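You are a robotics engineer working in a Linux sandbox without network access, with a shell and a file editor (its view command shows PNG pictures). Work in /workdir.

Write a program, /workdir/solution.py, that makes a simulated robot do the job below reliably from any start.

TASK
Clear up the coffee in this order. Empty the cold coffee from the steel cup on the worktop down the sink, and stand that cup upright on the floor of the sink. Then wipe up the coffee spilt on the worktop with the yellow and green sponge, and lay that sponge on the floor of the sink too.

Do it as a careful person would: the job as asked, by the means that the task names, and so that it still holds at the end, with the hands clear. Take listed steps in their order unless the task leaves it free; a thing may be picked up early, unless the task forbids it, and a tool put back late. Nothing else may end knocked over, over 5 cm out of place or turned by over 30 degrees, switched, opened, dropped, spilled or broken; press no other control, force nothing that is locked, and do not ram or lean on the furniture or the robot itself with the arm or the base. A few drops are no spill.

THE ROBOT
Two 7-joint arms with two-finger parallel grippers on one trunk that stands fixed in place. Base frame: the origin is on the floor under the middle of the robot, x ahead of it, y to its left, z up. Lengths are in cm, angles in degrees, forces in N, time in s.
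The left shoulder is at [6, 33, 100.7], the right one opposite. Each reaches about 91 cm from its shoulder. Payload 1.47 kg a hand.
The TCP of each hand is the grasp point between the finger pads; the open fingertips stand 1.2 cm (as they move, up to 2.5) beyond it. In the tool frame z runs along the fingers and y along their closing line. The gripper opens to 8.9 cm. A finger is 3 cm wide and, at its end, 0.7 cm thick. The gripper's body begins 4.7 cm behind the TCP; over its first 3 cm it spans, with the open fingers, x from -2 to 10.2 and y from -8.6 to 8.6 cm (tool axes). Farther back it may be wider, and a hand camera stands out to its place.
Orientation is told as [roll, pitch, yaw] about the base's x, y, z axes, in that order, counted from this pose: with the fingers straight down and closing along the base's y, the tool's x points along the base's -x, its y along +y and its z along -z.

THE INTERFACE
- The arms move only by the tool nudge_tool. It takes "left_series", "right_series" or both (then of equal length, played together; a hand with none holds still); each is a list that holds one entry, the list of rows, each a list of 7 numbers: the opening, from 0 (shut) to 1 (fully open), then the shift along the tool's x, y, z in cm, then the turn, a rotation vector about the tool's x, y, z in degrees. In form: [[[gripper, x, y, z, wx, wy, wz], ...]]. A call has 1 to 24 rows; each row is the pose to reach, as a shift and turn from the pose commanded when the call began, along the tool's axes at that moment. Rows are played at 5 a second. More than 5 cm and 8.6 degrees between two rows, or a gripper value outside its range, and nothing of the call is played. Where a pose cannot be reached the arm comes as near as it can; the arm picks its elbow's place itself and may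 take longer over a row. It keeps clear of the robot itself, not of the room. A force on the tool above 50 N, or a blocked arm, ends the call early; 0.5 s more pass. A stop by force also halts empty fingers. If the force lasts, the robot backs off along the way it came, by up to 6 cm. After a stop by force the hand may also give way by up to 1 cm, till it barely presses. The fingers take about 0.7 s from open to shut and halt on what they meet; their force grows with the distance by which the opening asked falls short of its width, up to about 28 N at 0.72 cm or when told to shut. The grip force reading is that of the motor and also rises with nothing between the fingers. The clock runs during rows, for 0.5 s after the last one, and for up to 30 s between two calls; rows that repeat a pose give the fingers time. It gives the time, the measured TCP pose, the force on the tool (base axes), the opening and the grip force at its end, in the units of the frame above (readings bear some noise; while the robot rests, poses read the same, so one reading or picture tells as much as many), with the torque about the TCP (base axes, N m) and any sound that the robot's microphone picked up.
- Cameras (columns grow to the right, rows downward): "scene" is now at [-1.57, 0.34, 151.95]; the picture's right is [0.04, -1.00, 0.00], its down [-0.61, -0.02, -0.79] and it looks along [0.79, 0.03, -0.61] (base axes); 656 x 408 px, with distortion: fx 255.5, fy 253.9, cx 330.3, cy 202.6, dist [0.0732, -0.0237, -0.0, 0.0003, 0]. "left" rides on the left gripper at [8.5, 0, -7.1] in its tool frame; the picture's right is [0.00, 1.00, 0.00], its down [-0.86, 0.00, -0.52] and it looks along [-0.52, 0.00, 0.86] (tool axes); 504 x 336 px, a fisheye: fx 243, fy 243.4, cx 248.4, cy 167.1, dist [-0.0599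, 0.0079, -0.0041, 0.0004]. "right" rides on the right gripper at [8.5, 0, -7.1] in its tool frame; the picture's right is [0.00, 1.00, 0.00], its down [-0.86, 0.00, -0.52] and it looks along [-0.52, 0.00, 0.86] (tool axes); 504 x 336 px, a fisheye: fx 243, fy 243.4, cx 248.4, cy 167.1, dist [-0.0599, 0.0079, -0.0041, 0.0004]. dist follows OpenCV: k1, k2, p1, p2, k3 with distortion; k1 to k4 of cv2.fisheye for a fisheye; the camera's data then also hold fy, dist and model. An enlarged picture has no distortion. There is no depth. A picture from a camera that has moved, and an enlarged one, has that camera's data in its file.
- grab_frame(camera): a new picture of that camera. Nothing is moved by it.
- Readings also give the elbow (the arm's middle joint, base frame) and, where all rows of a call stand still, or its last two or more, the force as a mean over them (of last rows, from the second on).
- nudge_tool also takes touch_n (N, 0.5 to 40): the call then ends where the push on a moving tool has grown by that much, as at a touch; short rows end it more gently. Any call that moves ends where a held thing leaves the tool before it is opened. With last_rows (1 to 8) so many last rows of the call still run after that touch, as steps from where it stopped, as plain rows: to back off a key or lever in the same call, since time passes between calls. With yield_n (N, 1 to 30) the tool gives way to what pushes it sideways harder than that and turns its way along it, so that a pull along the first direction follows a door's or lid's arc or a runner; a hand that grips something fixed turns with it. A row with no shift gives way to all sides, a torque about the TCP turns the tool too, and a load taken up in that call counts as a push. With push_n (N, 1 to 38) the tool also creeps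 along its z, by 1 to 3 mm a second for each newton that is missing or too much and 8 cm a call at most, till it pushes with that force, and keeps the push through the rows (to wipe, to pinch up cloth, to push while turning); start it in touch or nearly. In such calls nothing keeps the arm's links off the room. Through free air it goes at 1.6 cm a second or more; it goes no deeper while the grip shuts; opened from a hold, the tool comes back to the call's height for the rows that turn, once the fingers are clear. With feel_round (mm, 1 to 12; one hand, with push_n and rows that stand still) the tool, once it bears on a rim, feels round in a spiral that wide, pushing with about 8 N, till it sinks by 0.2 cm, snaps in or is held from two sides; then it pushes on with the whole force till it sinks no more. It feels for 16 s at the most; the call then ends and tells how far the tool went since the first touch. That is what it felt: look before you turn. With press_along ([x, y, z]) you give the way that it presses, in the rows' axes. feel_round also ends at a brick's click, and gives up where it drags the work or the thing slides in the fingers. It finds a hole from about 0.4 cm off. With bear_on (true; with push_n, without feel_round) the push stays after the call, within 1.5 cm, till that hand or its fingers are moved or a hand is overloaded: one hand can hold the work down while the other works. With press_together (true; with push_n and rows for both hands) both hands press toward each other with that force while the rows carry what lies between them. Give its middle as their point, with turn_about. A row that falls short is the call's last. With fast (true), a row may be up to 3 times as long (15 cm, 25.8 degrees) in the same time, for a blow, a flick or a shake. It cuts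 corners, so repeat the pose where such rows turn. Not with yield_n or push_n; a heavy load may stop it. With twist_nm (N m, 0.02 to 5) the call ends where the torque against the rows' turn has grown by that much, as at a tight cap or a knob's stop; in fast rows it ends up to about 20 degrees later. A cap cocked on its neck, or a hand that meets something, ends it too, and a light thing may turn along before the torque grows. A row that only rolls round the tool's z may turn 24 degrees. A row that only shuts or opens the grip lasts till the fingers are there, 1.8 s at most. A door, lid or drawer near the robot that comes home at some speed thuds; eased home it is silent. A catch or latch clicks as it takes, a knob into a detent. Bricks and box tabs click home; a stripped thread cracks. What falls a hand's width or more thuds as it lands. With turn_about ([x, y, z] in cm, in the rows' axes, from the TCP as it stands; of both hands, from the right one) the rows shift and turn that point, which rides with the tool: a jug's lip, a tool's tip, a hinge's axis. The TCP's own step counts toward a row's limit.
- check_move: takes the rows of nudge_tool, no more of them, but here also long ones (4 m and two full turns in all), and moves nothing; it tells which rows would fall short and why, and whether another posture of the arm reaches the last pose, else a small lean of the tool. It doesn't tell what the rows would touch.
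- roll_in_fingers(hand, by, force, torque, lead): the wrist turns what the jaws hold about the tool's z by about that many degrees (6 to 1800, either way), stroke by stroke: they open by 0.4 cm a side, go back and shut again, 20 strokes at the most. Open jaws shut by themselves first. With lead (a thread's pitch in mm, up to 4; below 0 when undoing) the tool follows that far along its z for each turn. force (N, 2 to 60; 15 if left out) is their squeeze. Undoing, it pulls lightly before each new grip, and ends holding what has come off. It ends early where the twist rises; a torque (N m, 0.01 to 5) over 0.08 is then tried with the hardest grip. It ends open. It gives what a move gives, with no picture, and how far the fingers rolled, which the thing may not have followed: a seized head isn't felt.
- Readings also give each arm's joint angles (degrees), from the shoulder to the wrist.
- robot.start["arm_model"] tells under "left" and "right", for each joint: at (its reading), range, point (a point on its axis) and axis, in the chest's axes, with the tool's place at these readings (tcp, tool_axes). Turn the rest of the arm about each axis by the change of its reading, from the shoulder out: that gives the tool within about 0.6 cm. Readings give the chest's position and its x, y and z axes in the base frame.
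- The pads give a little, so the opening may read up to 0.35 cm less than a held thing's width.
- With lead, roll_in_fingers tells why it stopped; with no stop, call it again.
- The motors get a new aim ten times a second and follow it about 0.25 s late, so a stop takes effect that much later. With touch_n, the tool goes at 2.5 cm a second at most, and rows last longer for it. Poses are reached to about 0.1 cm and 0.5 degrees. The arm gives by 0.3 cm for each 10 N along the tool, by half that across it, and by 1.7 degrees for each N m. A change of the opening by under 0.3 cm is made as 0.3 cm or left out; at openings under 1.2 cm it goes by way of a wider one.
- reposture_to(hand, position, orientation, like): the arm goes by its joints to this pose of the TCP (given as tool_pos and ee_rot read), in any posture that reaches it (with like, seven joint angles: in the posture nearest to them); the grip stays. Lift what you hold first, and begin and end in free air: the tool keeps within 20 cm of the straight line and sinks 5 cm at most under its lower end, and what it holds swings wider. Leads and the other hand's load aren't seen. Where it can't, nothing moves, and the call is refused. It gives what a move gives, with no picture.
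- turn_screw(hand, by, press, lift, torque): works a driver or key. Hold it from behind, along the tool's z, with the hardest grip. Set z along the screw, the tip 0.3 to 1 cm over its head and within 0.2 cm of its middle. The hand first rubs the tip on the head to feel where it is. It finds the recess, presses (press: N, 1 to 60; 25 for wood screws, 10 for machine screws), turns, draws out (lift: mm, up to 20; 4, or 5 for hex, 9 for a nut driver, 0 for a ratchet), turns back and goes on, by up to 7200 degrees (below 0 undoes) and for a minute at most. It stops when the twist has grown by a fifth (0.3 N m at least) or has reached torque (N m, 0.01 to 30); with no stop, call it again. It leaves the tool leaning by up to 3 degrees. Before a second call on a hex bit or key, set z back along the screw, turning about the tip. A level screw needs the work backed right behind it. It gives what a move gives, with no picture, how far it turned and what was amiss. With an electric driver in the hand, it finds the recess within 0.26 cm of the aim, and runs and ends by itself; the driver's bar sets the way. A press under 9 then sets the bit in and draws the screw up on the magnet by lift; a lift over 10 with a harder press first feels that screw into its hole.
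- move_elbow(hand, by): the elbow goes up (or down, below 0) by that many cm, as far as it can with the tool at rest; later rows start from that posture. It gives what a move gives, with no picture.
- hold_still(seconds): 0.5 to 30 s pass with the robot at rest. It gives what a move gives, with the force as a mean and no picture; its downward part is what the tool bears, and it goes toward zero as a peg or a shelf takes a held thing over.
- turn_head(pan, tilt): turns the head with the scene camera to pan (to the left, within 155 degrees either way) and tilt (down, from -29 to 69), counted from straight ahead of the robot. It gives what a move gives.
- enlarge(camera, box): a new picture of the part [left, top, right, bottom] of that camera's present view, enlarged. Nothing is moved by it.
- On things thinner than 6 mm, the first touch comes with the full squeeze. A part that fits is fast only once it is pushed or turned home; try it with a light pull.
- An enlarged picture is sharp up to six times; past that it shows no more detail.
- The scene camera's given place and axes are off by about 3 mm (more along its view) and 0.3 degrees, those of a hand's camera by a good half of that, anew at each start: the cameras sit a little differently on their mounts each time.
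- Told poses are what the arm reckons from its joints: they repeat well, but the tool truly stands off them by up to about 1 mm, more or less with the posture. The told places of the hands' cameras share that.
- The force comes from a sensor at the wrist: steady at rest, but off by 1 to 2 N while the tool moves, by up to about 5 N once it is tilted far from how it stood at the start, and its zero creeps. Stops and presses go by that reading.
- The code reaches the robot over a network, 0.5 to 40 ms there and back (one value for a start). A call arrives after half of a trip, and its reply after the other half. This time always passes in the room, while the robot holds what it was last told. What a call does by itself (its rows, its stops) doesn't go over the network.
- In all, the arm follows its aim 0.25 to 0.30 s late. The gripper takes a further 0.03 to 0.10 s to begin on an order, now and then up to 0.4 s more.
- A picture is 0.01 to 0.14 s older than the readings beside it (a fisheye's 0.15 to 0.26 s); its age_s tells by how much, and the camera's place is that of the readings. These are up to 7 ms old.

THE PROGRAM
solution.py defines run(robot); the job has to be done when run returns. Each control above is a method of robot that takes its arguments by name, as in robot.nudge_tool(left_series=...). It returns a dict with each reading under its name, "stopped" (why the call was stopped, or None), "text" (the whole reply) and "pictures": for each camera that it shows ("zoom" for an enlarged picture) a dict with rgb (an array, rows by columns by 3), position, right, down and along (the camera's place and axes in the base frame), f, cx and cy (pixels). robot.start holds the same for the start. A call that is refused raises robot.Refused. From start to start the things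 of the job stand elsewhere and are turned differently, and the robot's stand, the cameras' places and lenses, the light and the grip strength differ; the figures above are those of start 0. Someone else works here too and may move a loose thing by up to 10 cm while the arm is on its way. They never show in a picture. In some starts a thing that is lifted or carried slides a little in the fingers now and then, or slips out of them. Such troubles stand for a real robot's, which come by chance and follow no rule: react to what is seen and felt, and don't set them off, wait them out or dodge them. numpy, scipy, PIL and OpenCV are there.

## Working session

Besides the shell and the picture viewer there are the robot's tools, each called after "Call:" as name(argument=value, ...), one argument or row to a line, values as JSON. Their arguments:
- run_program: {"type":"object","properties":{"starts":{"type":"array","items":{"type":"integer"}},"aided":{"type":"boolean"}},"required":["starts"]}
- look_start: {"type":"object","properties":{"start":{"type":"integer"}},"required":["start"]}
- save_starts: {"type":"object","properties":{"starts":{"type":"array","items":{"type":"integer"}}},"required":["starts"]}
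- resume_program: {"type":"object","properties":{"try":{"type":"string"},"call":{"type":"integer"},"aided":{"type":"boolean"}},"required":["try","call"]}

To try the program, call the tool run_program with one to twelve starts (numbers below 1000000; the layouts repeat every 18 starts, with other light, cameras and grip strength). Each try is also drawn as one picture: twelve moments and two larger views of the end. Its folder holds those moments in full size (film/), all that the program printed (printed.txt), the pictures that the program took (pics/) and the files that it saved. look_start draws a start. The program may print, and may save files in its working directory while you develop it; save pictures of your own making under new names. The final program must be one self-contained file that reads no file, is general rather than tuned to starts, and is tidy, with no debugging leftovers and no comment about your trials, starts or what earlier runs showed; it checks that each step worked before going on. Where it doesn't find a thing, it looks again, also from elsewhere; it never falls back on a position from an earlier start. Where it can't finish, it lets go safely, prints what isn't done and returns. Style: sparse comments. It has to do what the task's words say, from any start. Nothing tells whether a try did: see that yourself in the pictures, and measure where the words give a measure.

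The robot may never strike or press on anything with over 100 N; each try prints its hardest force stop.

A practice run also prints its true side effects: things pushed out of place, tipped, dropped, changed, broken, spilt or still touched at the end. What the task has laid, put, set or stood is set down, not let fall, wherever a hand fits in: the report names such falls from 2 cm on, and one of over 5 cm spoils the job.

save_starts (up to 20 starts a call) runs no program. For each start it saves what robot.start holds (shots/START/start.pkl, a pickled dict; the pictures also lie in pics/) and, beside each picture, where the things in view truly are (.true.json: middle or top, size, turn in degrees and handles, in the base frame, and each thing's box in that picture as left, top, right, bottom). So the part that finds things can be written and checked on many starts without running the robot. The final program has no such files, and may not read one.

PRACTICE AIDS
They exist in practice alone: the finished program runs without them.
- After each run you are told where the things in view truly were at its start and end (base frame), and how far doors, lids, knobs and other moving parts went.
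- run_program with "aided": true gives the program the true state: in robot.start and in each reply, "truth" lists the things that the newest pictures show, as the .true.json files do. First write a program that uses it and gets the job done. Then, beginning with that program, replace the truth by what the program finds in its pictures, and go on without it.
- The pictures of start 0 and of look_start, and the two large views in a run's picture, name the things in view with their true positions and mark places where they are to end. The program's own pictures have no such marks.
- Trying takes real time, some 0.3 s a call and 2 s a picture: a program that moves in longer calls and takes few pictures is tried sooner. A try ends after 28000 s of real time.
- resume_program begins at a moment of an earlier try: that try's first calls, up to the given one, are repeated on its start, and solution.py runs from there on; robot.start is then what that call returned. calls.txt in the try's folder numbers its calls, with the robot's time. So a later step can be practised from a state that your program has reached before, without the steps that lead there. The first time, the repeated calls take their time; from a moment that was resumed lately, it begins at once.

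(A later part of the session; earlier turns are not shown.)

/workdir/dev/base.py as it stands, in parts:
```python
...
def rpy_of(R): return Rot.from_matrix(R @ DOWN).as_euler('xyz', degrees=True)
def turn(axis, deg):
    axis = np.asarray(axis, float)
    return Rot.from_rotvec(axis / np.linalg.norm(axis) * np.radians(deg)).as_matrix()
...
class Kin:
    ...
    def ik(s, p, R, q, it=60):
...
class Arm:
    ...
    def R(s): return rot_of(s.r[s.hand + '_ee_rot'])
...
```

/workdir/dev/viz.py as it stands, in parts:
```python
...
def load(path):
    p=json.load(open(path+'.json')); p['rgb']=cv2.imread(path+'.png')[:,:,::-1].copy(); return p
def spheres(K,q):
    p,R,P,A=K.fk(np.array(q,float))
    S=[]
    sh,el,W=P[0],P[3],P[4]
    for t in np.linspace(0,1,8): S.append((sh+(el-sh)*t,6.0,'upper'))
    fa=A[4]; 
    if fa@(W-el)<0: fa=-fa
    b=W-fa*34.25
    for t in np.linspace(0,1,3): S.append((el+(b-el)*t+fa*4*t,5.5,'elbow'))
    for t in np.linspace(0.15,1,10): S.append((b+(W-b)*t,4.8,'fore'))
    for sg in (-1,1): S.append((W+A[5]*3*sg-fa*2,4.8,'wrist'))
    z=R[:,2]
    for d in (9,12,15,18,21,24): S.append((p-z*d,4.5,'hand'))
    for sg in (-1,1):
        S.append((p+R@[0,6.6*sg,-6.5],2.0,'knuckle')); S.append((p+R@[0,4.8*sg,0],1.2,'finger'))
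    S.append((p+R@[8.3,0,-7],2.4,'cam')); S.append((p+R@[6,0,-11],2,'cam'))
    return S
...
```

View /workdir/v/a.png

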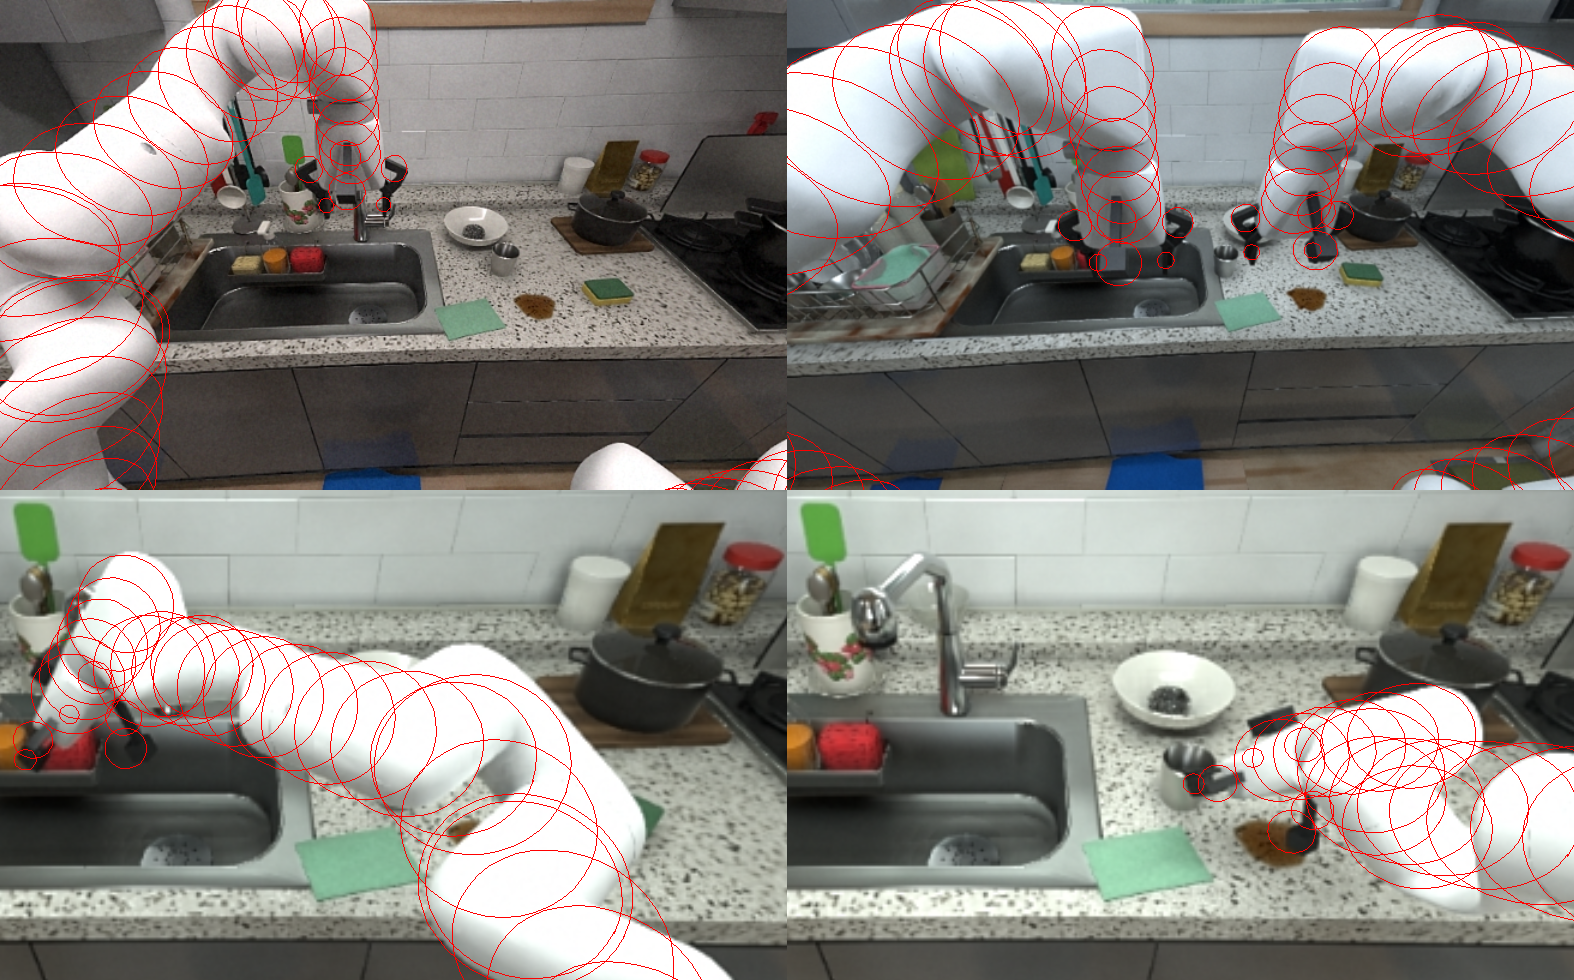

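```bash
cd /workdir; python3 - <<'EOF'
import re
s=open('dev/viz.py').read()
s=s.replace("""    for sg in (-1,1): S.append((W+A[5]*3*sg-fa*2,4.8,'wrist'))
""","""    for sg in (-1,1):
        for d in (0,5,10): S.append((W+A[5]*sg*(5.5-0.25*d)-fa*d,4.2,'wrist%+d'%sg))
    S.append((p+R@[-5,0,-15],2.2,'box'))
""")
s+='''
def clear(S,sx,sy):
    out={}
    def upd(k,d):
        out[k]=min(out.get(k,99),d)
    for c,r,n in S:
        x,y,z=c[0]-sx,c[1]-sy,c[2]
        qx,qy=abs(x)-(16.2-7),abs(y)-(34-7)
        inside=-(np.hypot(max(qx,0),max(qy,0))+min(max(qx,qy),0)-7)
        if inside>0: d=min(np.hypot(inside,max(z-88.2,0)), z-70.2 if n!='finger' else 99)
        elif x<-24: d=np.hypot(-24-x,max(z-88,0))
        else: d=z-88.2 if n!='finger' else 99
        upd(n+'/top',d-r)
        def box(lo,hi): return np.linalg.norm(np.maximum(0,np.maximum(np.array(lo)-[x,y,z],[x,y,z]-np.array(hi))))
        upd(n+'/caddy',box([6.3,-4,79],[16,25,89])-r); upd(n+'/soap',box([6,8,85],[14,14,102])-r)
        upd(n+'/rack',box([-19,32,88],[25,80,104])-r)
        upd(n+'/spout',min(np.linalg.norm(np.array([x,y,z])-[1.8+18.2*t,-8.3-6.9*t,zz])-rr for t,zz,rr in [(0,110,3),(0,114,3),(.2,116,2),(.4,116,2),(.6,117,2),(.8,117,2),(1,112,2),(1,104,2.2),(1,96,2.5)])-r)
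    return out
def worst(S,sx,sy,n=3):
    o=clear(S,sx,sy); return ' '.join(f'{k}:{v:.1f}' for k,v in sorted(o.items(),key=lambda kv:kv[1])[:n])
FAR=np.diag([1.,-1,-1])
def aim2(h,l): return turn([0,0,1],h)@turn([0,1,0],-l)@FAR
'''
open('dev/viz.py','w').write(s)
EOF
cat > dev/plan1.py <<'EOF'
from viz import *
np.set_printoptions(precision=0,suppress=True)
s=pickle.load(open('/workdir/shots/0/start.pkl','rb')); K=Kin(s,'left'); KR=Kin(s,'right')
for sx,sy in [(66.5,28.5),(71.5,23.5),(61.5,33.5)]:
  print('SINK',sx,sy)
  for Hend in (-160,120):
    q=np.array([30,20,0,70,0,60,0.]); print('Hend',Hend)
    path=[((-5,-15,97),-35,35),((-5,-16,92),-35,35),((-6,-18,92),-35,15)]
    for t in np.linspace(0,1,5): path.append(((-6,-18,92),-35+(Hend+35)*t,10-20*t))
    for l in (-25,-40,-55,-70,-80): path.append(((-3,-18,92),Hend,l))
    for p,h,l in path:
        p=np.array([sx+p[0],sy+p[1],p[2]]); q,e=K.ik(p,aim2(h,l),q); print(p,round(h),l,q,round(e,2),worst(spheres(K,q),sx,sy))
  for h in (-40,-60,-75,-90):
    for rel in [(-4.8,0),(-4,-6),(-4.8,5)]:
      q=np.array([10,20,0,70,0,60,0.]); res=[]
      for z in (95,88,82,75.7):
        p=np.array([sx+rel[0],sy+rel[1],z]); q,e=K.ik(p,aim2(h,35),q); res.append(worst(spheres(K,q),sx,sy,1))
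      print('place',h,rel,q,round(e,2),res[:-1],worst(spheres(K,q),sx,sy))
EOF
cd dev; python3 plan1.py
```

```text
SINK 66.5 28.5
Hend -160
[62. 14. 97.] -35 35 [ 19.   5.  -0. 124.  29.  19. -41.] 0.0 cam/spout:4.4 knuckle/spout:4.8 hand/spout:5.4
[62. 12. 92.] -35 35 [ 19.  11.   3. 125.  37.  12. -47.] 0.01 cam/spout:6.9 hand/spout:7.7 finger/top:8.1
[60. 10. 92.] -35 15 [ 29.  16.  -8. 110.   9.  40. -19.] 0.0 hand/spout:6.1 finger/top:7.2 knuckle/spout:8.3
[60. 10. 92.] -35 10.0 [ 29.  19.  -8. 104.   7.  48. -18.] 0.0 hand/spout:5.5 finger/top:7.2 knuckle/spout:8.1
[60. 10. 92.] -66 5.0 [ 24.  23.  -4.  96.   6.  58. -48.] 0.0 hand/spout:4.3 finger/top:5.7 box/spout:6.4
[60. 10. 92.] -98 0.0 [ 22.  25.  -0.  91.   0.  64. -75.] 0.0 box/spout:3.9 hand/spout:4.9 finger/top:5.4
[60. 10. 92.] -129 -5.0 [  21.   24.    3.   93.   -7.   62. -101.] 0.0 box/spout:4.0 finger/top:6.3 hand/spout:6.5
[60. 10. 92.] -160 -10.0 [  18.   20.    7.  101.  -12.   53. -128.] 0.0 box/spout:5.6 cam/top:7.0 hand/spout:7.6
[64. 10. 92.] -160 -25 [  24.   20.    2.  105.  -29.   40. -114.] 0.0 cam/top:5.0 box/spout:7.2 hand/spout:9.0
[64. 10. 92.] -160 -40 [ 33.  18.  -7. 112. -54.  33. -90.] 0.0 cam/top:2.5 hand/top:8.7 knuckle/top:9.2
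[64. 10. 92.] -160 -55 [ 42.  18. -13. 116. -82.  36. -63.] 0.01 cam/top:1.1 hand/top:6.4 knuckle/top:7.6
[64. 10. 92.] -160 -70 [  48.   21.  -15.  118. -101.   48.  -42.] 0.0 cam/top:0.5 hand/top:3.8 knuckle/top:6.0
[64. 10. 92.] -160 -80 [  52.   25.  -16.  119. -108.   58.  -33.] 0.01 cam/top:0.0 hand/top:1.7 knuckle/top:5.0
Hend 120
[62. 14. 97.] -35 35 [ 19.   5.  -0. 124.  29.  19. -41.] 0.0 cam/spout:4.4 knuckle/spout:4.8 hand/spout:5.4
[62. 12. 92.] -35 35 [ 19.  11.   3. 125.  37.  12. -47.] 0.01 cam/spout:6.9 hand/spout:7.7 finger/top:8.1
[60. 10. 92.] -35 15 [ 29.  16.  -8. 110.   9.  40. -19.] 0.0 hand/spout:6.1 finger/top:7.2 knuckle/spout:8.3
[60. 10. 92.] -35 10.0 [ 29.  19.  -8. 104.   7.  48. -18.] 0.0 hand/spout:5.5 finger/top:7.2 knuckle/spout:8.1
[60. 10. 92.] 4 5.0 [ 36.  22. -15.  97.   4.  56.  24.] 0.0 hand/spout:6.1 cam/spout:6.8 wrist+1/spout:8.3
[60. 10. 92.] 42 0.0 [ 39.  27. -20.  91.  10.  64.  59.] 0.01 cam/spout:4.6 hand/spout:5.0 finger/top:6.7
[60. 10. 92.] 81 -5.0 [ 41.  26. -25.  92.  18.  64.  92.] 0.01 hand/spout:3.3 finger/top:5.5 cam/spout:5.5
[60. 10. 92.] 120 -10.0 [ 47.  23. -31. 101.  22.  54. 127.] 0.0 hand/spout:4.2 finger/top:5.9 knuckle/spout:8.1
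[64. 10. 92.] 120 -25 [ 40.  21. -25. 105.  39.  43. 111.] 0.0 hand/spout:1.8 box/spout:5.0 knuckle/spout:7.8
[64. 10. 92.] 120 -40 [ 32.  18. -18. 113.  63.  36.  88.] 0.0 hand/spout:3.9 box/spout:4.4 cam/top:6.3
[64. 10. 92.] 120 -55 [ 25.  18. -13. 116.  90.  40.  62.] 0.01 cam/top:5.6 box/spout:5.8 knuckle/top:6.9
[64. 10. 92.] 120 -70 [ 19.  20. -11. 120. 108.  53.  43.] 0.0 cam/top:5.3 knuckle/top:5.5 hand/top:6.3
[64. 10. 92.] 120 -80 [ 16.  23. -11. 122. 116.  64.  34.] 0.02 hand/top:3.5 knuckle/top:4.5 cam/top:5.2
place -40 (-4.8, 0) [  -8.   30.   13.  121.   83.   15. -118.] 0.01 ['cam/spout:3.7', 'knuckle/top:4.7', 'box/top:1.4'] box/top:-0.5 hand/top:-0.3 knuckle/top:2.3
place -40 (-4, -6) [  -9.   33.   22.  118.   82.    6. -114.] 0.0 ['cam/spout:0.4', 'knuckle/top:5.2', 'box/top:1.9'] box/top:0.3 hand/top:0.3 wrist+1/top:2.4
place -40 (-4.8, 5) [ -11.   30.    8.  120.   79.   20. -118.] 0.01 ['finger/soap:6.5', 'knuckle/top:4.7', 'box/top:1.4'] box/top:-0.5 hand/top:-0.3 knuckle/top:2.3
place -60 (-4.8, 0) [ -11.   32.   10.  117.   62.   29. -118.] 0.0 ['cam/spout:3.7', 'knuckle/top:4.4', 'knuckle/top:1.8'] knuckle/top:1.8 hand/top:2.1 wrist+1/top:2.8
place -60 (-4, -6) [  -8.   33.   15.  116.   62.   23. -113.] 0.0 ['cam/spout:0.9', 'knuckle/top:4.9', 'knuckle/top:2.6'] wrist+1/top:2.3 knuckle/top:2.6 hand/top:2.9
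place -60 (-4.8, 5) [ -15.   32.    7.  115.   59.   34. -120.] 0.0 ['knuckle/soap:4.9', 'knuckle/top:4.4', 'knuckle/top:1.8'] knuckle/top:1.8 hand/top:2.1 box/top:2.8
place -75 (-4.8, 0) [ -13.   35.    9.  111.   50.   40. -121.] 0.0 ['cam/spout:3.9', 'knuckle/soap:4.0', 'knuckle/top:2.1'] knuckle/top:2.1 wrist+1/top:3.1 knuckle/caddy:3.7
place -75 (-4, -6) [ -10.   36.   13.  110.   49.   35. -116.] 0.0 ['cam/spout:1.4', 'finger/caddy:4.5', 'knuckle/top:2.9'] wrist+1/top:2.6 knuckle/top:2.9 knuckle/caddy:2.9
place -75 (-4.8, 5) [ -17.   36.    6.  108.   48.   44. -124.] 0.0 ['knuckle/soap:3.4', 'knuckle/soap:3.4', 'knuckle/top:2.1'] knuckle/top:2.1 wrist+1/top:3.3 knuckle/caddy:3.7
place -90 (-4.8, 0) [ -15.   39.    9.  103.   39.   51. -125.] 0.0 ['knuckle/soap:4.0', 'knuckle/soap:4.0', 'knuckle/caddy:2.5'] knuckle/caddy:2.5 knuckle/top:2.8 wrist+1/top:3.7
place -90 (-4, -6) [ -11.   40.   13.  102.   39.   46. -120.] 0.0 ['cam/spout:2.0', 'knuckle/caddy:3.7', 'knuckle/caddy:1.7'] knuckle/caddy:1.7 wrist+1/top:3.5 knuckle/top:3.6
place -90 (-4.8, 5) [ -18.   40.    7.  100.   37.   55. -128.] 0.0 ['knuckle/soap:2.2', 'knuckle/soap:2.2', 'knuckle/soap:2.2'] knuckle/caddy:2.5 knuckle/top:2.8 knuckle/soap:3.8
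SINK 71.5 23.5
Hend -160
[66.  8. 97.] -35 35 [ 18.  16.   4. 110.  19.  21. -30.] 0.0 cam/spout:4.4 knuckle/spout:4.8 hand/spout:5.4
[66.  8. 92.] -35 35 [ 18.  21.   6. 112.  22.  14. -32.] 0.0 cam/spout:6.9 hand/spout:7.7 finger/top:8.1
[66.  6. 92.] -35 15 [ 29.  28.  -5.  92.   7.  46. -15.] 0.0 hand/spout:6.1 finger/top:7.2 knuckle/spout:8.3
[66.  6. 92.] -35 10.0 [ 29.  31.  -6.  85.   6.  54. -14.] 0.0 hand/spout:5.5 finger/top:7.2 knuckle/spout:8.1
[66.  6. 92.] -66 5.0 [ 24.  36.   0.  75.   4.  65. -44.] 0.0 hand/spout:4.3 finger/top:5.7 box/spout:6.4
[66.  6. 92.] -98 0.0 [ 22.  40.   4.  67.  -3.  72. -71.] 0.0 box/spout:3.9 hand/spout:4.9 wrist+1/spout:5.3
[66.  6. 92.] -129 -5.0 [ 21.  39.   8.  70. -10.  71. -98.] 0.0 box/spout:4.0 wrist+1/spout:6.3 finger/top:6.3
[66.  6. 92.] -160 -10.0 [  18.   34.   12.   80.  -16.   61. -125.] 0.0 box/spout:5.6 cam/top:7.0 hand/spout:7.6
[68.  6. 92.] -160 -25 [  24.   33.    6.   86.  -30.   48. -114.] 0.0 cam/top:5.0 box/spout:7.2 hand/spout:9.0
[68.  6. 92.] -160 -40 [ 33.  30.  -4.  95. -49.  38. -95.] 0.0 cam/top:2.5 hand/top:8.7 knuckle/top:9.2
[68.  6. 92.] -160 -55 [ 44.  30. -14. 100. -72.  37. -71.] 0.0 cam/top:1.1 hand/top:6.4 knuckle/top:7.6
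[68.  6. 92.] -160 -70 [ 52.  33. -20. 102. -91.  44. -49.] 0.0 cam/top:0.5 hand/top:3.8 knuckle/top:6.0
[68.  6. 92.] -160 -80 [  57.   36.  -23.  103. -100.   52.  -39.] 0.02 cam/top:0.0 hand/top:1.7 knuckle/top:5.0
Hend 120
[66.  8. 97.] -35 35 [ 18.  16.   4. 110.  19.  21. -30.] 0.0 cam/spout:4.4 knuckle/spout:4.8 hand/spout:5.4
[66.  8. 92.] -35 35 [ 18.  21.   6. 112.  22.  14. -32.] 0.0 cam/spout:6.9 hand/spout:7.7 finger/top:8.1
[66.  6. 92.] -35 15 [ 29.  28.  -5.  92.   7.  46. -15.] 0.0 hand/spout:6.1 finger/top:7.2 knuckle/spout:8.3
[66.  6. 92.] -35 10.0 [ 29.  31.  -6.  85.   6.  54. -14.] 0.0 hand/spout:5.5 finger/top:7.2 knuckle/spout:8.1
[66.  6. 92.] 4 5.0 [ 36.  36. -14.  76.   7.  64.  25.] 0.0 hand/spout:6.1 cam/spout:6.8 wrist+1/spout:8.1
[66.  6. 92.] 42 0.0 [ 37.  42. -20.  67.  14.  73.  61.] 0.02 cam/spout:4.6 hand/spout:5.0 wrist+1/spout:6.6
[66.  6. 92.] 81 -5.0 [ 39.  41. -25.  69.  22.  72.  94.] 0.01 hand/spout:3.3 finger/top:5.5 cam/spout:5.5
[66.  6. 92.] 120 -10.0 [ 46.  36. -31.  81.  28.  61. 128.] 0.02 hand/spout:4.2 finger/top:5.9 knuckle/spout:8.1
[68.  6. 92.] 120 -25 [ 39.  34. -25.  88.  41.  48. 116.] 0.0 hand/spout:1.8 box/spout:5.0 knuckle/spout:7.8
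[68.  6. 92.] 120 -40 [ 32.  29. -16.  98.  61.  37.  95.] 0.0 hand/spout:3.9 box/spout:4.4 cam/top:6.3
[68.  6. 92.] 120 -55 [ 23.  27.  -7. 103.  87.  36.  69.] 0.01 cam/top:5.6 box/spout:5.8 knuckle/top:6.9
[68.  6. 92.] 120 -70 [ 16.  29.  -3. 106. 108.  46.  47.] 0.0 cam/top:5.3 knuckle/top:5.5 hand/top:6.3
[68.  6. 92.] 120 -80 [ 13.  31.  -1. 108. 118.  56.  37.] 0.02 hand/top:3.5 knuckle/top:4.5 cam/top:5.2
place -40 (-4.8, 0) [-13.  39.  25. 113.  60.   6. -96.] 0.01 ['cam/spout:3.7', 'knuckle/top:4.7', 'box/top:1.4'] box/top:-0.5 hand/top:-0.3 wrist+1/top:0.9
place -40 (-4, -6) [-10.  42.  28. 111.  46.  -0. -79.] 0.01 ['cam/spout:0.4', 'knuckle/top:5.2', 'box/top:1.9'] wrist+1/top:-0.4 box/top:0.3 hand/top:0.3
place -40 (-4.8, 5) [ -15.   37.   20.  112.   64.   12. -102.] 0.01 ['finger/soap:6.5', 'knuckle/top:4.7', 'box/top:1.4'] box/top:-0.5 hand/top:-0.3 wrist+1/top:1.4
place -60 (-4.8, 0) [ -12.   39.   17.  107.   51.   25. -105.] 0.0 ['cam/spout:3.7', 'knuckle/top:4.4', 'knuckle/top:1.8'] wrist+1/top:1.6 knuckle/top:1.8 hand/top:2.1
place -60 (-4, -6) [ -9.  42.  21. 105.  46.  20. -97.] 0.0 ['cam/spout:0.9', 'knuckle/top:4.9', 'knuckle/top:2.6'] wrist+1/top:0.9 knuckle/top:2.6 hand/top:2.9
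place -60 (-4.8, 5) [ -15.   39.   14.  106.   51.   29. -108.] 0.0 ['knuckle/soap:4.9', 'knuckle/top:4.4', 'knuckle/top:1.8'] knuckle/top:1.8 wrist+1/top:1.9 hand/top:2.1
place -75 (-4.8, 0) [ -12.   42.   15.  100.   42.   37. -110.] 0.0 ['cam/spout:3.9', 'knuckle/soap:4.0', 'knuckle/top:2.1'] wrist+1/top:2.0 knuckle/top:2.1 knuckle/caddy:3.7
place -75 (-4, -6) [  -9.   44.   18.   98.   39.   33. -103.] 0.0 ['cam/spout:1.4', 'finger/caddy:4.5', 'knuckle/top:2.9'] wrist+1/top:1.5 knuckle/top:2.9 knuckle/caddy:2.9
place -75 (-4.8, 5) [ -16.   42.   13.   99.   41.   42. -113.] 0.0 ['knuckle/soap:3.4', 'knuckle/soap:3.4', 'knuckle/top:2.1'] knuckle/top:2.1 wrist+1/top:2.4 knuckle/caddy:3.7
place -90 (-4.8, 0) [ -13.   47.   14.   91.   33.   50. -115.] 0.0 ['knuckle/soap:4.0', 'knuckle/soap:4.0', 'knuckle/caddy:2.5'] knuckle/caddy:2.5 knuckle/top:2.8 wrist+1/top:2.9
place -90 (-4, -6) [  -9.   49.   17.   89.   31.   46. -110.] 0.01 ['cam/spout:2.0', 'knuckle/caddy:3.7', 'knuckle/caddy:1.7'] knuckle/caddy:1.7 wrist+1/top:2.8 knuckle/top:3.6
place -90 (-4.8, 5) [ -16.   47.   12.   89.   32.   54. -119.] 0.0 ['knuckle/soap:2.2', 'knuckle/soap:2.2', 'knuckle/soap:2.2'] knuckle/caddy:2.5 knuckle/top:2.8 wrist+1/top:3.1
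SINK 61.5 33.5
Hend -160
[56. 18. 97.] -35 35 [ 24.  -6.  -9. 136.  32.  20. -48.] 0.0 cam/spout:4.4 knuckle/spout:4.8 hand/spout:5.4
[56. 18. 92.] -35 35 [ 28.   0.  -9. 137.  47.  13. -60.] 0.0 cam/spout:6.9 hand/spout:7.7 finger/top:8.1
[56. 16. 92.] -35 15 [ 28.   5.  -9. 124.   8.  37. -23.] 0.0 hand/spout:6.1 finger/top:7.2 knuckle/spout:8.3
[56. 16. 92.] -35 10.0 [ 28.   7. -10. 119.   6.  44. -20.] 0.0 hand/spout:5.5 finger/top:7.2 knuckle/spout:8.1
[56. 16. 92.] -66 5.0 [ 25.  11.  -8. 113.   6.  54. -52.] 0.0 hand/spout:4.3 finger/top:5.7 box/spout:6.4
[56. 16. 92.] -98 0.0 [ 24.  13.  -5. 109.   1.  58. -79.] 0.0 box/spout:3.9 hand/spout:4.9 finger/top:5.4
[56. 16. 92.] -129 -5.0 [  24.   12.   -2.  111.   -5.   56. -105.] 0.0 box/spout:4.0 finger/top:6.3 hand/spout:6.5
[56. 16. 92.] -160 -10.0 [  22.    8.   -0.  117.   -9.   47. -133.] 0.0 box/spout:5.6 cam/top:7.0 hand/spout:7.6
[58. 16. 92.] -160 -25 [  25.    8.   -3.  122.  -29.   35. -116.] 0.0 cam/top:5.0 box/spout:7.2 hand/spout:9.0
[58. 16. 92.] -160 -40 [ 31.   7.  -7. 127. -61.  30. -86.] 0.0 cam/top:2.5 hand/top:8.7 knuckle/top:9.2
[58. 16. 92.] -160 -55 [ 35.   7.  -8. 130. -90.  36. -57.] 0.01 cam/top:1.1 hand/top:6.4 knuckle/top:7.6
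[58. 16. 92.] -160 -70 [  39.   10.   -6.  133. -107.   51.  -38.] 0.0 cam/top:0.5 hand/top:3.8 knuckle/top:6.0
[58. 16. 92.] -160 -80 [  42.   14.   -6.  134. -114.   63.  -29.] 0.02 cam/top:0.0 hand/top:1.7 knuckle/top:5.0
Hend 120
[56. 18. 97.] -35 35 [ 24.  -6.  -9. 136.  32.  20. -48.] 0.0 cam/spout:4.4 knuckle/spout:4.8 hand/spout:5.4
[56. 18. 92.] -35 35 [ 28.   0.  -9. 137.  47.  13. -60.] 0.0 cam/spout:6.9 hand/spout:7.7 finger/top:8.1
[56. 16. 92.] -35 15 [ 28.   5.  -9. 124.   8.  37. -23.] 0.0 hand/spout:6.1 finger/top:7.2 knuckle/spout:8.3
[56. 16. 92.] -35 10.0 [ 28.   7. -10. 119.   6.  44. -20.] 0.0 hand/spout:5.5 finger/top:7.2 knuckle/spout:8.1
[56. 16. 92.] 4 5.0 [ 32.  10. -12. 114.   0.  52.  23.] 0.0 hand/spout:6.1 cam/spout:6.8 wrist+1/spout:8.3
[56. 16. 92.] 42 0.0 [ 34.  13. -16. 109.   4.  58.  59.] 0.01 cam/spout:4.6 hand/spout:5.0 finger/top:6.7
[56. 16. 92.] 81 -5.0 [ 35.  13. -19. 110.  11.  58.  92.] 0.01 hand/spout:3.3 finger/top:5.5 cam/spout:5.5
[56. 16. 92.] 120 -10.0 [ 39.   9. -23. 117.  14.  48. 128.] 0.0 hand/spout:4.2 finger/top:5.9 knuckle/spout:8.1
[58. 16. 92.] 120 -25 [ 33.   9. -20. 120.  35.  38. 108.] 0.0 hand/spout:1.8 box/spout:5.0 knuckle/spout:7.8
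[58. 16. 92.] 120 -40 [ 28.   7. -17. 126.  63.  35.  82.] 0.0 hand/spout:3.9 box/spout:4.4 cam/top:6.3
[58. 16. 92.] 120 -55 [ 23.   8. -16. 129.  88.  42.  57.] 0.01 cam/top:5.6 box/spout:5.8 knuckle/top:6.9
[58. 16. 92.] 120 -70 [ 19.  12. -17. 132. 105.  58.  40.] 0.0 cam/top:5.3 knuckle/top:5.5 hand/top:6.3
[58. 16. 92.] 120 -80 [ 15.  16. -17. 133. 112.  70.  32.] 0.02 hand/top:3.5 knuckle/top:4.5 cam/top:5.2
place -40 (-4.8, 0) [  -2.   23.   -2.  130.   90.   24. -127.] 0.01 ['cam/spout:3.7', 'knuckle/top:4.7', 'box/top:1.4'] box/top:-0.5 hand/top:-0.3 knuckle/top:2.3
place -40 (-4, -6) [   2.   24.    3.  128.   95.   18. -126.] 0.01 ['cam/spout:0.4', 'knuckle/top:5.2', 'box/top:1.9'] box/top:0.3 hand/top:0.4 knuckle/top:3.1
place -40 (-4.8, 5) [  -7.   24.   -4.  128.   84.   28. -127.] 0.01 ['finger/soap:6.5', 'knuckle/top:4.7', 'box/top:1.4'] box/top:-0.5 hand/top:-0.4 knuckle/top:2.3
place -60 (-4.8, 0) [  -9.   26.    0.  125.   68.   35. -128.] 0.0 ['cam/spout:3.7', 'knuckle/top:4.4', 'knuckle/top:1.8'] knuckle/top:1.8 hand/top:2.1 box/top:2.8
place -60 (-4, -6) [  -6.   26.    5.  125.   71.   30. -125.] 0.0 ['cam/spout:0.9', 'knuckle/top:4.9', 'knuckle/top:2.6'] knuckle/top:2.6 hand/top:2.9 wrist+1/top:3.5
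place -60 (-4.8, 5) [ -14.   27.   -2.  122.   63.   40. -129.] 0.0 ['knuckle/soap:4.9', 'knuckle/top:4.4', 'knuckle/top:1.8'] knuckle/top:1.8 hand/top:2.1 box/top:2.8
place -75 (-4.8, 0) [ -13.   29.    2.  119.   54.   44. -131.] 0.0 ['cam/spout:3.9', 'knuckle/soap:4.0', 'knuckle/top:2.1'] knuckle/top:2.1 knuckle/caddy:3.7 wrist+1/top:4.0
place -75 (-4, -6) [  -9.   29.    6.  120.   57.   39. -127.] 0.0 ['cam/spout:1.4', 'finger/caddy:4.5', 'knuckle/top:2.9'] knuckle/top:2.9 knuckle/caddy:2.9 wrist+1/top:3.6
place -75 (-4.8, 5) [ -17.   31.   -1.  116.   51.   48. -133.] 0.0 ['knuckle/soap:3.4', 'knuckle/soap:3.4', 'knuckle/top:2.1'] knuckle/top:2.1 knuckle/caddy:3.7 wrist+1/top:4.1
place -90 (-4.8, 0) [ -15.   33.    3.  112.   43.   53. -134.] 0.0 ['knuckle/soap:4.0', 'knuckle/soap:4.0', 'knuckle/caddy:2.5'] knuckle/caddy:2.5 knuckle/top:2.8 wrist+1/top:4.6
place -90 (-4, -6) [ -12.   33.    7.  113.   44.   48. -130.] 0.0 ['cam/spout:2.0', 'knuckle/caddy:3.7', 'knuckle/caddy:1.7'] knuckle/caddy:1.7 knuckle/top:3.6 wrist+1/top:4.4
place -90 (-4.8, 5) [ -19.   35.    1.  108.   40.   57. -137.] 0.0 ['knuckle/soap:2.2', 'knuckle/soap:2.2', 'knuckle/soap:2.2'] knuckle/caddy:2.5 knuckle/top:2.8 knuckle/soap:3.8
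```

```bash
cd /workdir/dev && cat > ex3.py <<'EOF'
FAR = np.diag([1., -1, -1])
def aim(h, l): return turn([0, 0, 1], h) @ turn([0, 1, 0], -l) @ FAR
np.set_printoptions(precision=1, suppress=True, linewidth=200)
def follow(s, poses, step=3.0, deg=6.0, ease=False, **kw):
    poses = [(s.p, s.R)] + [(np.array(p, float), R) for p, R in poses]
    u = [0]
    for (a, A), (b, B) in zip(poses, poses[1:]):
        u.append(u[-1] + max(np.linalg.norm(b - a) / step, np.degrees(Rot.from_matrix(A.T @ B).magnitude()) / deg, 1e-3))
    n = int(np.ceil(u[-1] * (1.5 if ease else 1))); t = np.arange(1, n + 1) / n
    if ease: t = t * t * (3 - 2 * t)
    from scipy.spatial.transform import Slerp
    t = np.minimum(t * u[-1], u[-1])
    P = np.array([np.interp(t, u, [p[i] for p, _ in poses]) for i in range(3)]).T
    Rs = Slerp(u, Rot.from_matrix([R for _, R in poses]))(t).as_matrix()
    for k in range(0, n, 24):
        p0, R0 = s.p, s.R
        rows = [[s.grip, *(R0.T @ (p - p0)), *Rot.from_matrix(R0.T @ R).as_rotvec(degrees=True)] for p, R in zip(P[k:k + 24], Rs[k:k + 24])]
        s.r = s.robot.nudge_tool(**{s.hand + '_series': [np.array(rows).tolist()]}, **kw)
        h = s.hand
        print(h[0], s.r['clock'], s.p, 'err', round(np.linalg.norm(s.p - P[k:k + 24][-1]), 1), s.q.round(), 'F', s.r[h + '_force'], 'T', s.r[h + '_ft_torque'], 'o', s.r[h + '_opening'], s.r[h + '_grip_force'], s.r['text'].split('clock')[0].strip(), s.r.get('sound', ''))
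        if s.r['stopped']: break
    return s.r
Arm.follow = follow
def run(robot):
    L, Rr = Arm(robot, 'left'), Arm(robot, 'right')
    KR, KL = Kin(robot.start, 'right'), Kin(robot.start, 'left')
    def repo(arm, K, p, R):
        sh = K.pt[0]; h = np.degrees(np.arctan2(p[1] - sh[1], p[0] - sh[0]))
        sg = 1 if arm.hand == 'right' else -1
        q, e = K.ik(np.array(p, float), R, [sg * h, 10, 0, 90, 0, 70, 0])
        arm.r = robot.reposture_to(hand=arm.hand, position=[float(v) for v in p], orientation=[float(v) for v in rpy_of(R)], like=[float(v) for v in q])
        print(arm.hand, 'repo', q.round(0), round(e, 2), '->', arm.p, arm.q, arm.r['clock'], arm.r['stopped'])
    def shot(cam): return robot.grab_frame(camera=cam)
    def grip(arm, g):
        arm.grip = g; return arm.follow([(arm.p, arm.R)])
    T = {t['name']: t for t in robot.start['truth'] if 'centre' in t}
    sx, sy = T['kitchen sink']['centre'][:2]; cup = np.array(T['steel cup']['centre']); cup[2] = 93.5
    S = lambda x, y, z: np.array([sx + x, sy + y, z])
    repo(Rr, KR, [32, -58, 120], aim(-40, 10))
    repo(L, KL, [35, 45, 120], aim(20, 10))
    robot.turn_head(pan=0, tilt=45); shot('scene')
    h = np.degrees(np.arctan2(cup[1] - 33, cup[0] - 6)); R = aim(h, 30)
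    repo(L, KL, [48, 8, 112], aim(h, 20)); shot('left')
    L.follow([(cup - R[:, 2] * 12, R)]); shot('left')
    L.follow([(cup - R[:, 2] * 5, R)]); shot('left')
    L.follow([(cup, R)], touch_n=4); shot('left')
    grip(L, 0); shot('left')
    L.follow([(cup + [0, 0, 2], R)], step=1); shot('left')
    L.follow([(S(-4, -33, 95.5), R), (S(-6, -21, 95.5), aim(-35, 30)), (S(-6, -20, 92), aim(-35, 30))], step=2, ease=True); shot('left')
    L.follow([(S(-6.5, -20, 91), aim(-35 + 145 * t, 30 * (1 - t) ** 2)) for t in np.linspace(0, 1, 10)]); shot('left')
    for l in (-20, -40, -55, -70, -82):
        L.follow([(S(-6.5 + 3 * (l < -50), -20, 91), aim(110, l))], deg=3); shot('left')
        if l == -40: shot('scene')
    r = robot.hold_still(seconds=2); print(r['left_force']); shot('left'); shot('scene')
    L.follow([(S(-6.5, -20, 91), aim(110, -50)), (S(-7, -20, 91), aim(110, 0))])
    L.follow([(S(-7, -20, 91), aim(110 - 150 * t, 30 * t ** 2)) for t in np.linspace(0, 1, 10)]); shot('left')
    R = aim(-80, 30)
    L.follow([(S(-5.5, -5, 90), aim(-60, 30)), (S(-4.8, 0, 88), R), (S(-4.8, 0, 77.5), R)]); shot('left')
    L.follow([(S(-4.8, 0, 74), R)], step=0.3, touch_n=3); shot('left')
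    grip(L, 1); shot('left')
    L.follow([(L.p - R[:, 2] * 6, R), (S(-6, 4, 95), R)]); shot('left')
    L.follow([(S(-15, 8, 112), aim(-40, 20))]); repo(L, KL, [35, 45, 120], aim(20, 10))
    sp = T['sponge']; c = np.array(sp['centre']); k = np.array(sp['corners'])[:, :2]
    e = max(k[1] - k[0], k[2] - k[1], key=np.linalg.norm); h = (np.degrees(np.arctan2(e[1], e[0])) + 90) % 180 - 90
    print('sponge', sp, h)
    R = aim(h, 0)
    repo(Rr, KR, [c[0], c[1], 104], R); shot('right')
    Rr.follow([([c[0], c[1], 94], R)]); shot('right')
    Rr.follow([([c[0], c[1], 90.6], R)], touch_n=4); shot('right')
    for g in (0.62, 0.55, 0.5, 0.45): grip(Rr, g)
    shot('right')
    Rr.follow([([c[0], c[1], 93], R)], step=1); shot('right')
    R = aim(0, 0)
    Rr.follow([([55.3, -42, 93], R)]); shot('right')
    Rr.follow([([55.3, -42, 89.7], R)], step=0.3, touch_n=4); shot('right')
    Rr.follow([([55.3, -29, Rr.p[2]], R)], step=1.5, push_n=6); shot('right')
    Rr.follow([([55.3, -42, Rr.p[2]], R)], step=1.5, push_n=6); shot('right')
    Rr.follow([([55.3, -45, 97], R)]); shot('right'); shot('scene')
EOF
cat base.py ex3.py > ../solution.py
```

```text
(no output)
```

Call:
run_program(
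  starts=[0],
  aided=true,
)

```text
start 0: the program ran to its end; ended at 89 s after 74 calls; force stops 0; side effects: spare sponge is still touched; picture: runs/004_start0/film.png
truly, at the start (base frame, cm): steel cup middle [63.5, -22.1, 91.8], turned 107.0 degrees; kitchen sink middle [66.5, 28.5, 78.5], turned -90.0 degrees; kitchen sink top [62.0, 28.5, 70.2], turned -90.0 degrees; sponge middle [57.0, -51.6, 89.6]; green rag middle [51.0, -15.1, 88.1], its own corners [[44.5, -9.1, 88.1], [47.8, -23.4, 88.1], [57.5, -21.1, 88.1], [54.1, -6.9, 88.1]], 100% lying open; tap spout middle [77.3, 16.8, 113.6], turned to 0.0 degrees (shut -35.0, open 70.0)
truly, at the end (base frame, cm): steel cup middle [61.7, 27.9, 74.0], turned 76.0 degrees; kitchen sink middle [66.5, 28.5, 78.5], turned -90.0 degrees; kitchen sink top [62.0, 28.5, 70.2], turned -90.0 degrees; sponge middle [55.1, -45.4, 95.3]; green rag middle [51.0, -15.1, 88.1], its own corners [[44.5, -9.1, 88.1], [47.8, -23.4, 88.1], [57.5, -21.1, 88.1], [54.1, -6.9, 88.1]], 100% lying open; top kitchen drawer middle [62.9, -47.6, 65.5], slid to 0.0 (shut 0.0, open 40.0); black soup pot lid middle [85.0, -65.0, 101.4], turned -90.0 degrees; black soup pot middle [85.0, -65.0, 94.1], turned -110.0 degrees; wooden pot board middle [85.0, -65.0, 88.7], turned -87.0 degrees; scourer bowl middle [85.1, -23.8, 91.2], turned -90.0 degrees; steel scourer middle [85.1, -23.8, 90.1], turned -90.0 degrees; pink rimmed food box middle [59.0, 69.3, 96.9], turned -90.0 degrees; mint dish cloth middle [60.2, 70.8, 97.9], its own corners [[52.9, 74.2, 101.5], [54.0, 66.0, 93.2], [64.4, 66.7, 101.7], [66.0, 73.8, 101.0]], 71% lying open
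truly, parts that move: tap spout turns from -35 (shut) to 70 (open) degrees: 0 at the start, 0 to 0 on the way, 0 at the end; tap lever turns from 0 (shut) to 55 (open) degrees: 0 at the start, 0 to 0 on the way, 0 at the end; dish soap pump slides from 0 (shut) to 12 (open) mm: -0 at the start, -0 to -0 on the way, -0 at the end; top kitchen drawer slides from 0 (shut) to 400 (open) mm: 0 at the start, 0 to 0 on the way, 0 at the end; right sink cupboard door turns from 0 (shut) to 100 (open) degrees: 0 at the start, 0 to 0 on the way, 0 at the end; left sink cupboard door turns from 0 (shut) to 100 (open) degrees: 0 at the start, 0 to 0 on the way, 0 at the end
.04] o 6.84 22.3  
l 59.8 [61.7 28.4 75.7] err 1.7 [ -20.   36.   18.  110.   33.   38. -112.] F [0.8, 0.2, -0.5] T [-0.05, 0.04, -0.05] o 6.84 22.5  
l 61.0 [61.7 28.4 75.7] err 0.0 [ -20.   36.   18.  110.   33.   38. -112.] F [0.2, 0.2, -0.6] T [-0.08, 0.02, -0.01] o 8.88 0.1  
l 62.9 [60.5 32.6 95. ] err 0.1 [ -25.   16.   16.  105.   29.   63. -104.] F [-0.2, -0.4, -1.1] T [-0.01, -0.02, 0.0] o 8.88 0.0  
l 64.9 [ 51.5  36.4 112. ] err 0.1 [-28. -15.  14. 112.  20.  72. -58.] F [0.7, -0.1, -0.9] T [-0.03, 0.07, -0.02] o 8.88 0.0  
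left repo [-22. -34.  -0. 111.   0.  93.  -3.] 0.0 -> [ 35.   45.  120.1] [-21.6 -34.2  -0.7 111.4   0.   92.6  -2.3] 66.7 None
sponge {'name': 'sponge', 'centre': [57.0, -51.6, 89.6], 'corners': [[62.3, -52.5, 89.7], [55.7, -46.4, 90.9], [51.7, -50.8, 88.3], [58.2, -56.9, 88.3]], 'top_z': 91.2} -42.74542503406499
right repo [-19.  13.  -2.  89.   0.  78.  22.] 0.0 -> [ 57.  -51.5 104. ] [-19.2  12.8  -0.9  89.    0.1  78.3  22.4] 68.2 None
r 69.5 [ 57.  -51.7  94.1] err 0.1 [-19.  15.  -1. 102.   0.  62.  23.] F [-0.3, 0.1, 0.8] T [0.01, -0.04, 0.01] o 8.88 0.1  
r 71.5 [ 57.  -51.6  90.5] err 0.1 [-19.  17.  -1. 106.   0.  57.  22.] F [-0.2, 0.3, 0.5] T [-0.03, -0.04, 0.01] o 8.88 0.1  
r 72.7 [ 57.  -51.6  90.6] err 0.2 [-19.  17.  -1. 106.   0.  57.  22.] F [-0.3, 0.4, 3.0] T [-0.01, -0.03, 0.01] o 5.68 5.3  
r 74.2 [ 57.  -51.6  90.7] err 0.1 [-19.  17.  -1. 105.   0.  58.  23.] F [-0.5, 0.2, 3.4] T [0.04, -0.05, 0.01] o 5.12 7.1  
r 75.6 [ 57.  -51.6  90.7] err 0.0 [-19.  17.  -1. 105.   0.  58.  23.] F [-0.6, 0.0, 3.8] T [-0.04, -0.06, 0.01] o 4.68 8.3  
r 76.9 [ 57.  -51.6  90.8] err 0.0 [-19.  17.  -1. 105.   1.  58.  22.] F [-0.8, 0.3, 4.6] T [-0.01, -0.04, 0.01] o 4.24 9.9  
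r 78.1 [ 57.  -51.6  92.8] err 0.2 [-19.  16.  -2. 103.   0.  61.  23.] F [-0.3, 0.1, 0.2] T [-0.01, -0.04, 0.0] o 4.2 9.3  
r 80.2 [ 55.2 -41.9  93. ] err 0.1 [-16.   8.   6. 114.  -1.  59. -10.] F [-0.1, 0.0, 0.2] T [0.02, -0.02, 0.01] o 4.2 9.0  
r 82.7 [ 55.4 -42.   90.9] err 1.2 [-16.  10.   6. 115.  -1.  55. -10.] F [-0.7, 0.0, 1.6] T [0.04, -0.06, 0.0] o 4.2 9.5  
r 85.1 [ 55.3 -29.1  90.7] err 0.3 [ -6.   8.  11. 117.  -2.  54.   6.] F [-0.3, -2.3, 5.9] T [-0.11, -0.04, 0.01] o 4.24 10.2  
r 87.4 [ 55.4 -41.5  90.7] err 0.5 [-15.  10.   5. 115.  -1.  55. -10.] F [-0.7, 3.8, 6.7] T [0.06, -0.05, 0.01] o 4.24 9.6  
r 88.6 [ 55.1 -45.4  96.6] err 0.6 [-17.   7.   3. 108.  -0.  65. -14.] F [-0.3, 0.1, 0.1] T [0.0, -0.04, 0.02] o 4.2 9.1
```

```bash
cd /workdir; head -32 runs/004_start0/printed.txt | cut -c1-190; ls runs/004_start0/pics | grep png | tr '\n' ' '; cat > dev/sheet.py <<'EOF'
import sys, cv2, glob, numpy as np, os
def sheet(files, out, cols=3, w=504, h=336):
    ims=[]
    for f in files:
        im=cv2.resize(cv2.imread(f),(w,h),interpolation=cv2.INTER_AREA); cv2.putText(im,os.path.basename(f)[:-4],(4,16),0,0.55,(0,0,255),2); ims.append(im)
    while len(ims)%cols: ims.append(np.zeros_like(ims[0]))
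    cv2.imwrite(out,np.vstack([np.hstack(ims[i:i+cols]) for i in range(0,len(ims),cols)]))
if __name__=='__main__':
    d=sys.argv[1]; a,b=int(sys.argv[2]),int(sys.argv[3])
    fs=[f for f in sorted(glob.glob(d+'/pics/*.png')) if a<=int(os.path.basename(f).split('_')[0])<=b and (len(sys.argv)<6 or sys.argv[5] in f)]
    n=len(fs); cols=3 if n<=12 else 4 if n<=20 else 5
    sheet(fs,sys.argv[4],cols,*( (504,336) if cols==3 else (390,260) if cols==4 else (315,210)))
EOF
python3 dev/sheet.py runs/004_start0 5 48 v/a.png; python3 dev/sheet.py runs/004_start0 49 80 v/b.png
```

```text
right repo [-44. -26.  -0. 106.   1.  90.  -4.] 0.0 -> [ 31.9 -58.1 120. ] [-45.5 -25.9   0.6 105.9   1.2  90.   -4.5] 3.3 None
left repo [-22. -34.  -0. 111.   0.  93.  -3.] 0.0 -> [ 35.  45. 120.] [-21.4 -34.3  -0.9 111.6  -0.1  92.6  -2.2] 6.8 None
left repo [ 29. -13.  -1. 112.   6.  62. -17.] 0.0 -> [ 48.    8.2 112. ] [ 28.  -13.2   0.4 112.2   5.9  61.9 -17.3] 10.4 None
l 13.7 [ 59.2 -18.1 104.1] err 0.3 [39. 32.  7. 73. -5. 45.  3.] F [1.0, 0.5, -0.7] T [-0.1, 0.09, -0.09] o 8.88 0.1  
l 15.0 [ 61.7 -20.4  97.7] err 0.1 [40. 42.  6. 68. -6. 41.  3.] F [0.4, 0.2, -1.0] T [-0.08, 0.01, -0.04] o 8.88 0.2  
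l 17.6 [ 63.5 -22.1  93.6] err 0.1 [40. 50.  6. 60. -6. 40.  3.] F [0.7, 0.9, -0.1] T [-0.12, 0.09, -0.09] o 8.88 0.0  
l 19.8 [ 63.5 -22.1  93.5] err 0.0 [40. 50.  6. 60. -6. 40.  3.] F [1.1, 1.0, -0.2] T [-0.11, 0.09, -0.08] o 6.96 26.7  
l 20.8 [ 63.5 -22.1  95.4] err 0.1 [40. 50.  6. 58. -6. 43.  3.] F [0.7, 0.4, -2.2] T [-0.1, 0.04, -0.07] o 6.96 27.1  
l 26.1 [60.6  8.3 92.5] err 0.1 [ 12.  12.  12. 122.  12.  18. -22.] F [0.7, 0.0, -1.7] T [-0.03, 0.05, -0.04] o 6.88 24.0  
l 27.1 [60.5  8.6 92. ] err 0.1 [ 12.  12.  12. 122.  12.  17. -22.] F [0.9, 0.2, -1.6] T [-0.04, 0.09, -0.05] o 6.88 24.0  
l 32.4 [60.   8.5 91. ] err 0.0 [ 39.  28. -18.  91.   9.  63. 117.] F [-0.1, -0.1, -1.2] T [0.04, -0.01, -0.01] o 6.88 24.4  
l 33.4 [60.   8.4 91. ] err 0.1 [ 40.  28. -20.  91.  10.  63. 128.] F [0.2, -0.3, -1.5] T [0.05, 0.03, -0.01] o 6.88 23.8  
l 35.3 [59.9  8.6 91. ] err 0.1 [ 33.  19. -15. 107.  29.  45. 111.] F [0.3, 0.3, -1.5] T [-0.04, 0.05, -0.02] o 6.88 23.5  
l 37.3 [60.1  8.5 91. ] err 0.2 [ 23.  16.  -7. 116.  60.  38.  81.] F [0.6, 0.1, -1.7] T [-0.07, 0.06, -0.07] o 6.84 23.1  
l 39.1 [62.9  8.4 91. ] err 0.1 [ 16.  21.  -4. 112.  82.  46.  61.] F [0.8, 0.2, -1.0] T [-0.05, 0.05, -0.09] o 6.84 22.5  
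l 40.6 [63.   8.6 90.9] err 0.1 [  9.  24.  -1. 115.  97.  57.  44.] F [0.9, 0.3, -1.2] T [-0.09, 0.01, -0.13] o 6.84 22.0  
l 42.2 [63.   8.5 91. ] err 0.0 [  4.  29.   0. 115. 106.  69.  35.] F [1.3, -0.1, -0.6] T [0.0, 0.02, -0.18] o 6.84 22.2  
[1.3, 0.3, -0.8]
l 48.3 [59.5  8.5 91.1] err 0.1 [ 38.  26. -16.  92.   8.  63. 130.] F [0.3, -0.3, -0.5] T [0.04, 0.04, 0.0] o 6.84 22.2  
l 53.6 [59.5  8.6 91. ] err 0.1 [ 17.  12.   8. 122.   2.  19.  -7.] F [0.7, 0.1, -1.3] T [-0.04, 0.05, -0.03] o 6.84 22.5  
l 54.6 [59.5  8.5 91. ] err 0.1 [  8.  12.  17. 124.  16.  16. -31.] F [0.7, 0.6, -1.0] T [-0.1, 0.07, -0.07] o 6.84 22.2  
l 57.7 [61.7 28.5 77.5] err 0.1 [ -20.   34.   18.  110.   33.   40. -111.] F [0.6, 0.5, -1.5] T [-0.11, 0.06, -0.04] o 6.84 22.3  
l 59.8 [61.7 28.4 75.7] err 1.7 [ -20.   36.   18.  110.   33.   38. -112.] F [0.8, 0.2, -0.5] T [-0.05, 0.04, -0.05] o 6.84 22.5  
l 61.0 [61.7 28.4 75.7] err 0.0 [ -20.   36.   18.  110.   33.   38. -112.] F [0.2, 0.2, -0.6] T [-0.08, 0.02, -0.01] o 8.88 0.1  
l 62.9 [60.5 32.6 95. ] err 0.1 [ -25.   16.   16.  105.   29.   63. -104.] F [-0.2, -0.4, -1.1] T [-0.01, -0.02, 0.0] o 8.88 0.0  
l 64.9 [ 51.5  36.4 112. ] err 0.1 [-28. -15.  14. 112.  20.  72. -58.] F [0.7, -0.1, -0.9] T [-0.03, 0.07, -0.02] o 8.88 0.0  
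left repo [-22. -34.  -0. 111.   0.  93.  -3.] 0.0 -> [ 35.   45.  120.1] [-21.6 -34.2  -0.7 111.4   0.   92.6  -2.3] 66.7 None
sponge {'name': 'sponge', 'centre': [57.0, -51.6, 89.6], 'corners': [[62.3, -52.5, 89.7], [55.7, -46.4, 90.9], [51.7, -50.8, 88.3], [58.2, -56.9, 88.3]], 'top_z': 91.2} -42.74542503406499
right repo [-19.  13.  -2.  89.   0.  78.  22.] 0.0 -> [ 57.  -51.5 104. ] [-19.2  12.8  -0.9  89.    0.1  78.3  22.4] 68.2 None
r 69.5 [ 57.  -51.7  94.1] err 0.1 [-19.  15.  -1. 102.   0.  62.  23.] F [-0.3, 0.1, 0.8] T [0.01, -0.04, 0.01] o 8.88 0.1  
r 71.5 [ 57.  -51.6  90.5] err 0.1 [-19.  17.  -1. 106.   0.  57.  22.] F [-0.2, 0.3, 0.5] T [-0.03, -0.04, 0.01] o 8.88 0.1  
r 72.7 [ 57.  -51.6  90.6] err 0.2 [-19.  17.  -1. 106.   0.  57.  22.] F [-0.3, 0.4, 3.0] T [-0.01, -0.03, 0.01] o 5.68 5.3  
000_left.png 000_right.png 000_scene.png 005_scene.png 007_left.png 010_left.png 012_left.png 014_left.png 017_left.png 019_left.png 023_left.png 027_left.png 029_left.png 031_left.png 032_scene.png 034_left.png 036_left.png 038_left.png 041_left.png 042_scene.png 047_left.png 049_left.png 052_left.png 054_left.png 056_left.png 061_right.png 063_right.png 066_right.png 072_right.png 074_right.png 076_right.png 079_right.png 081_right.png 083_right.png 086_right.png 087_scene.png 
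```

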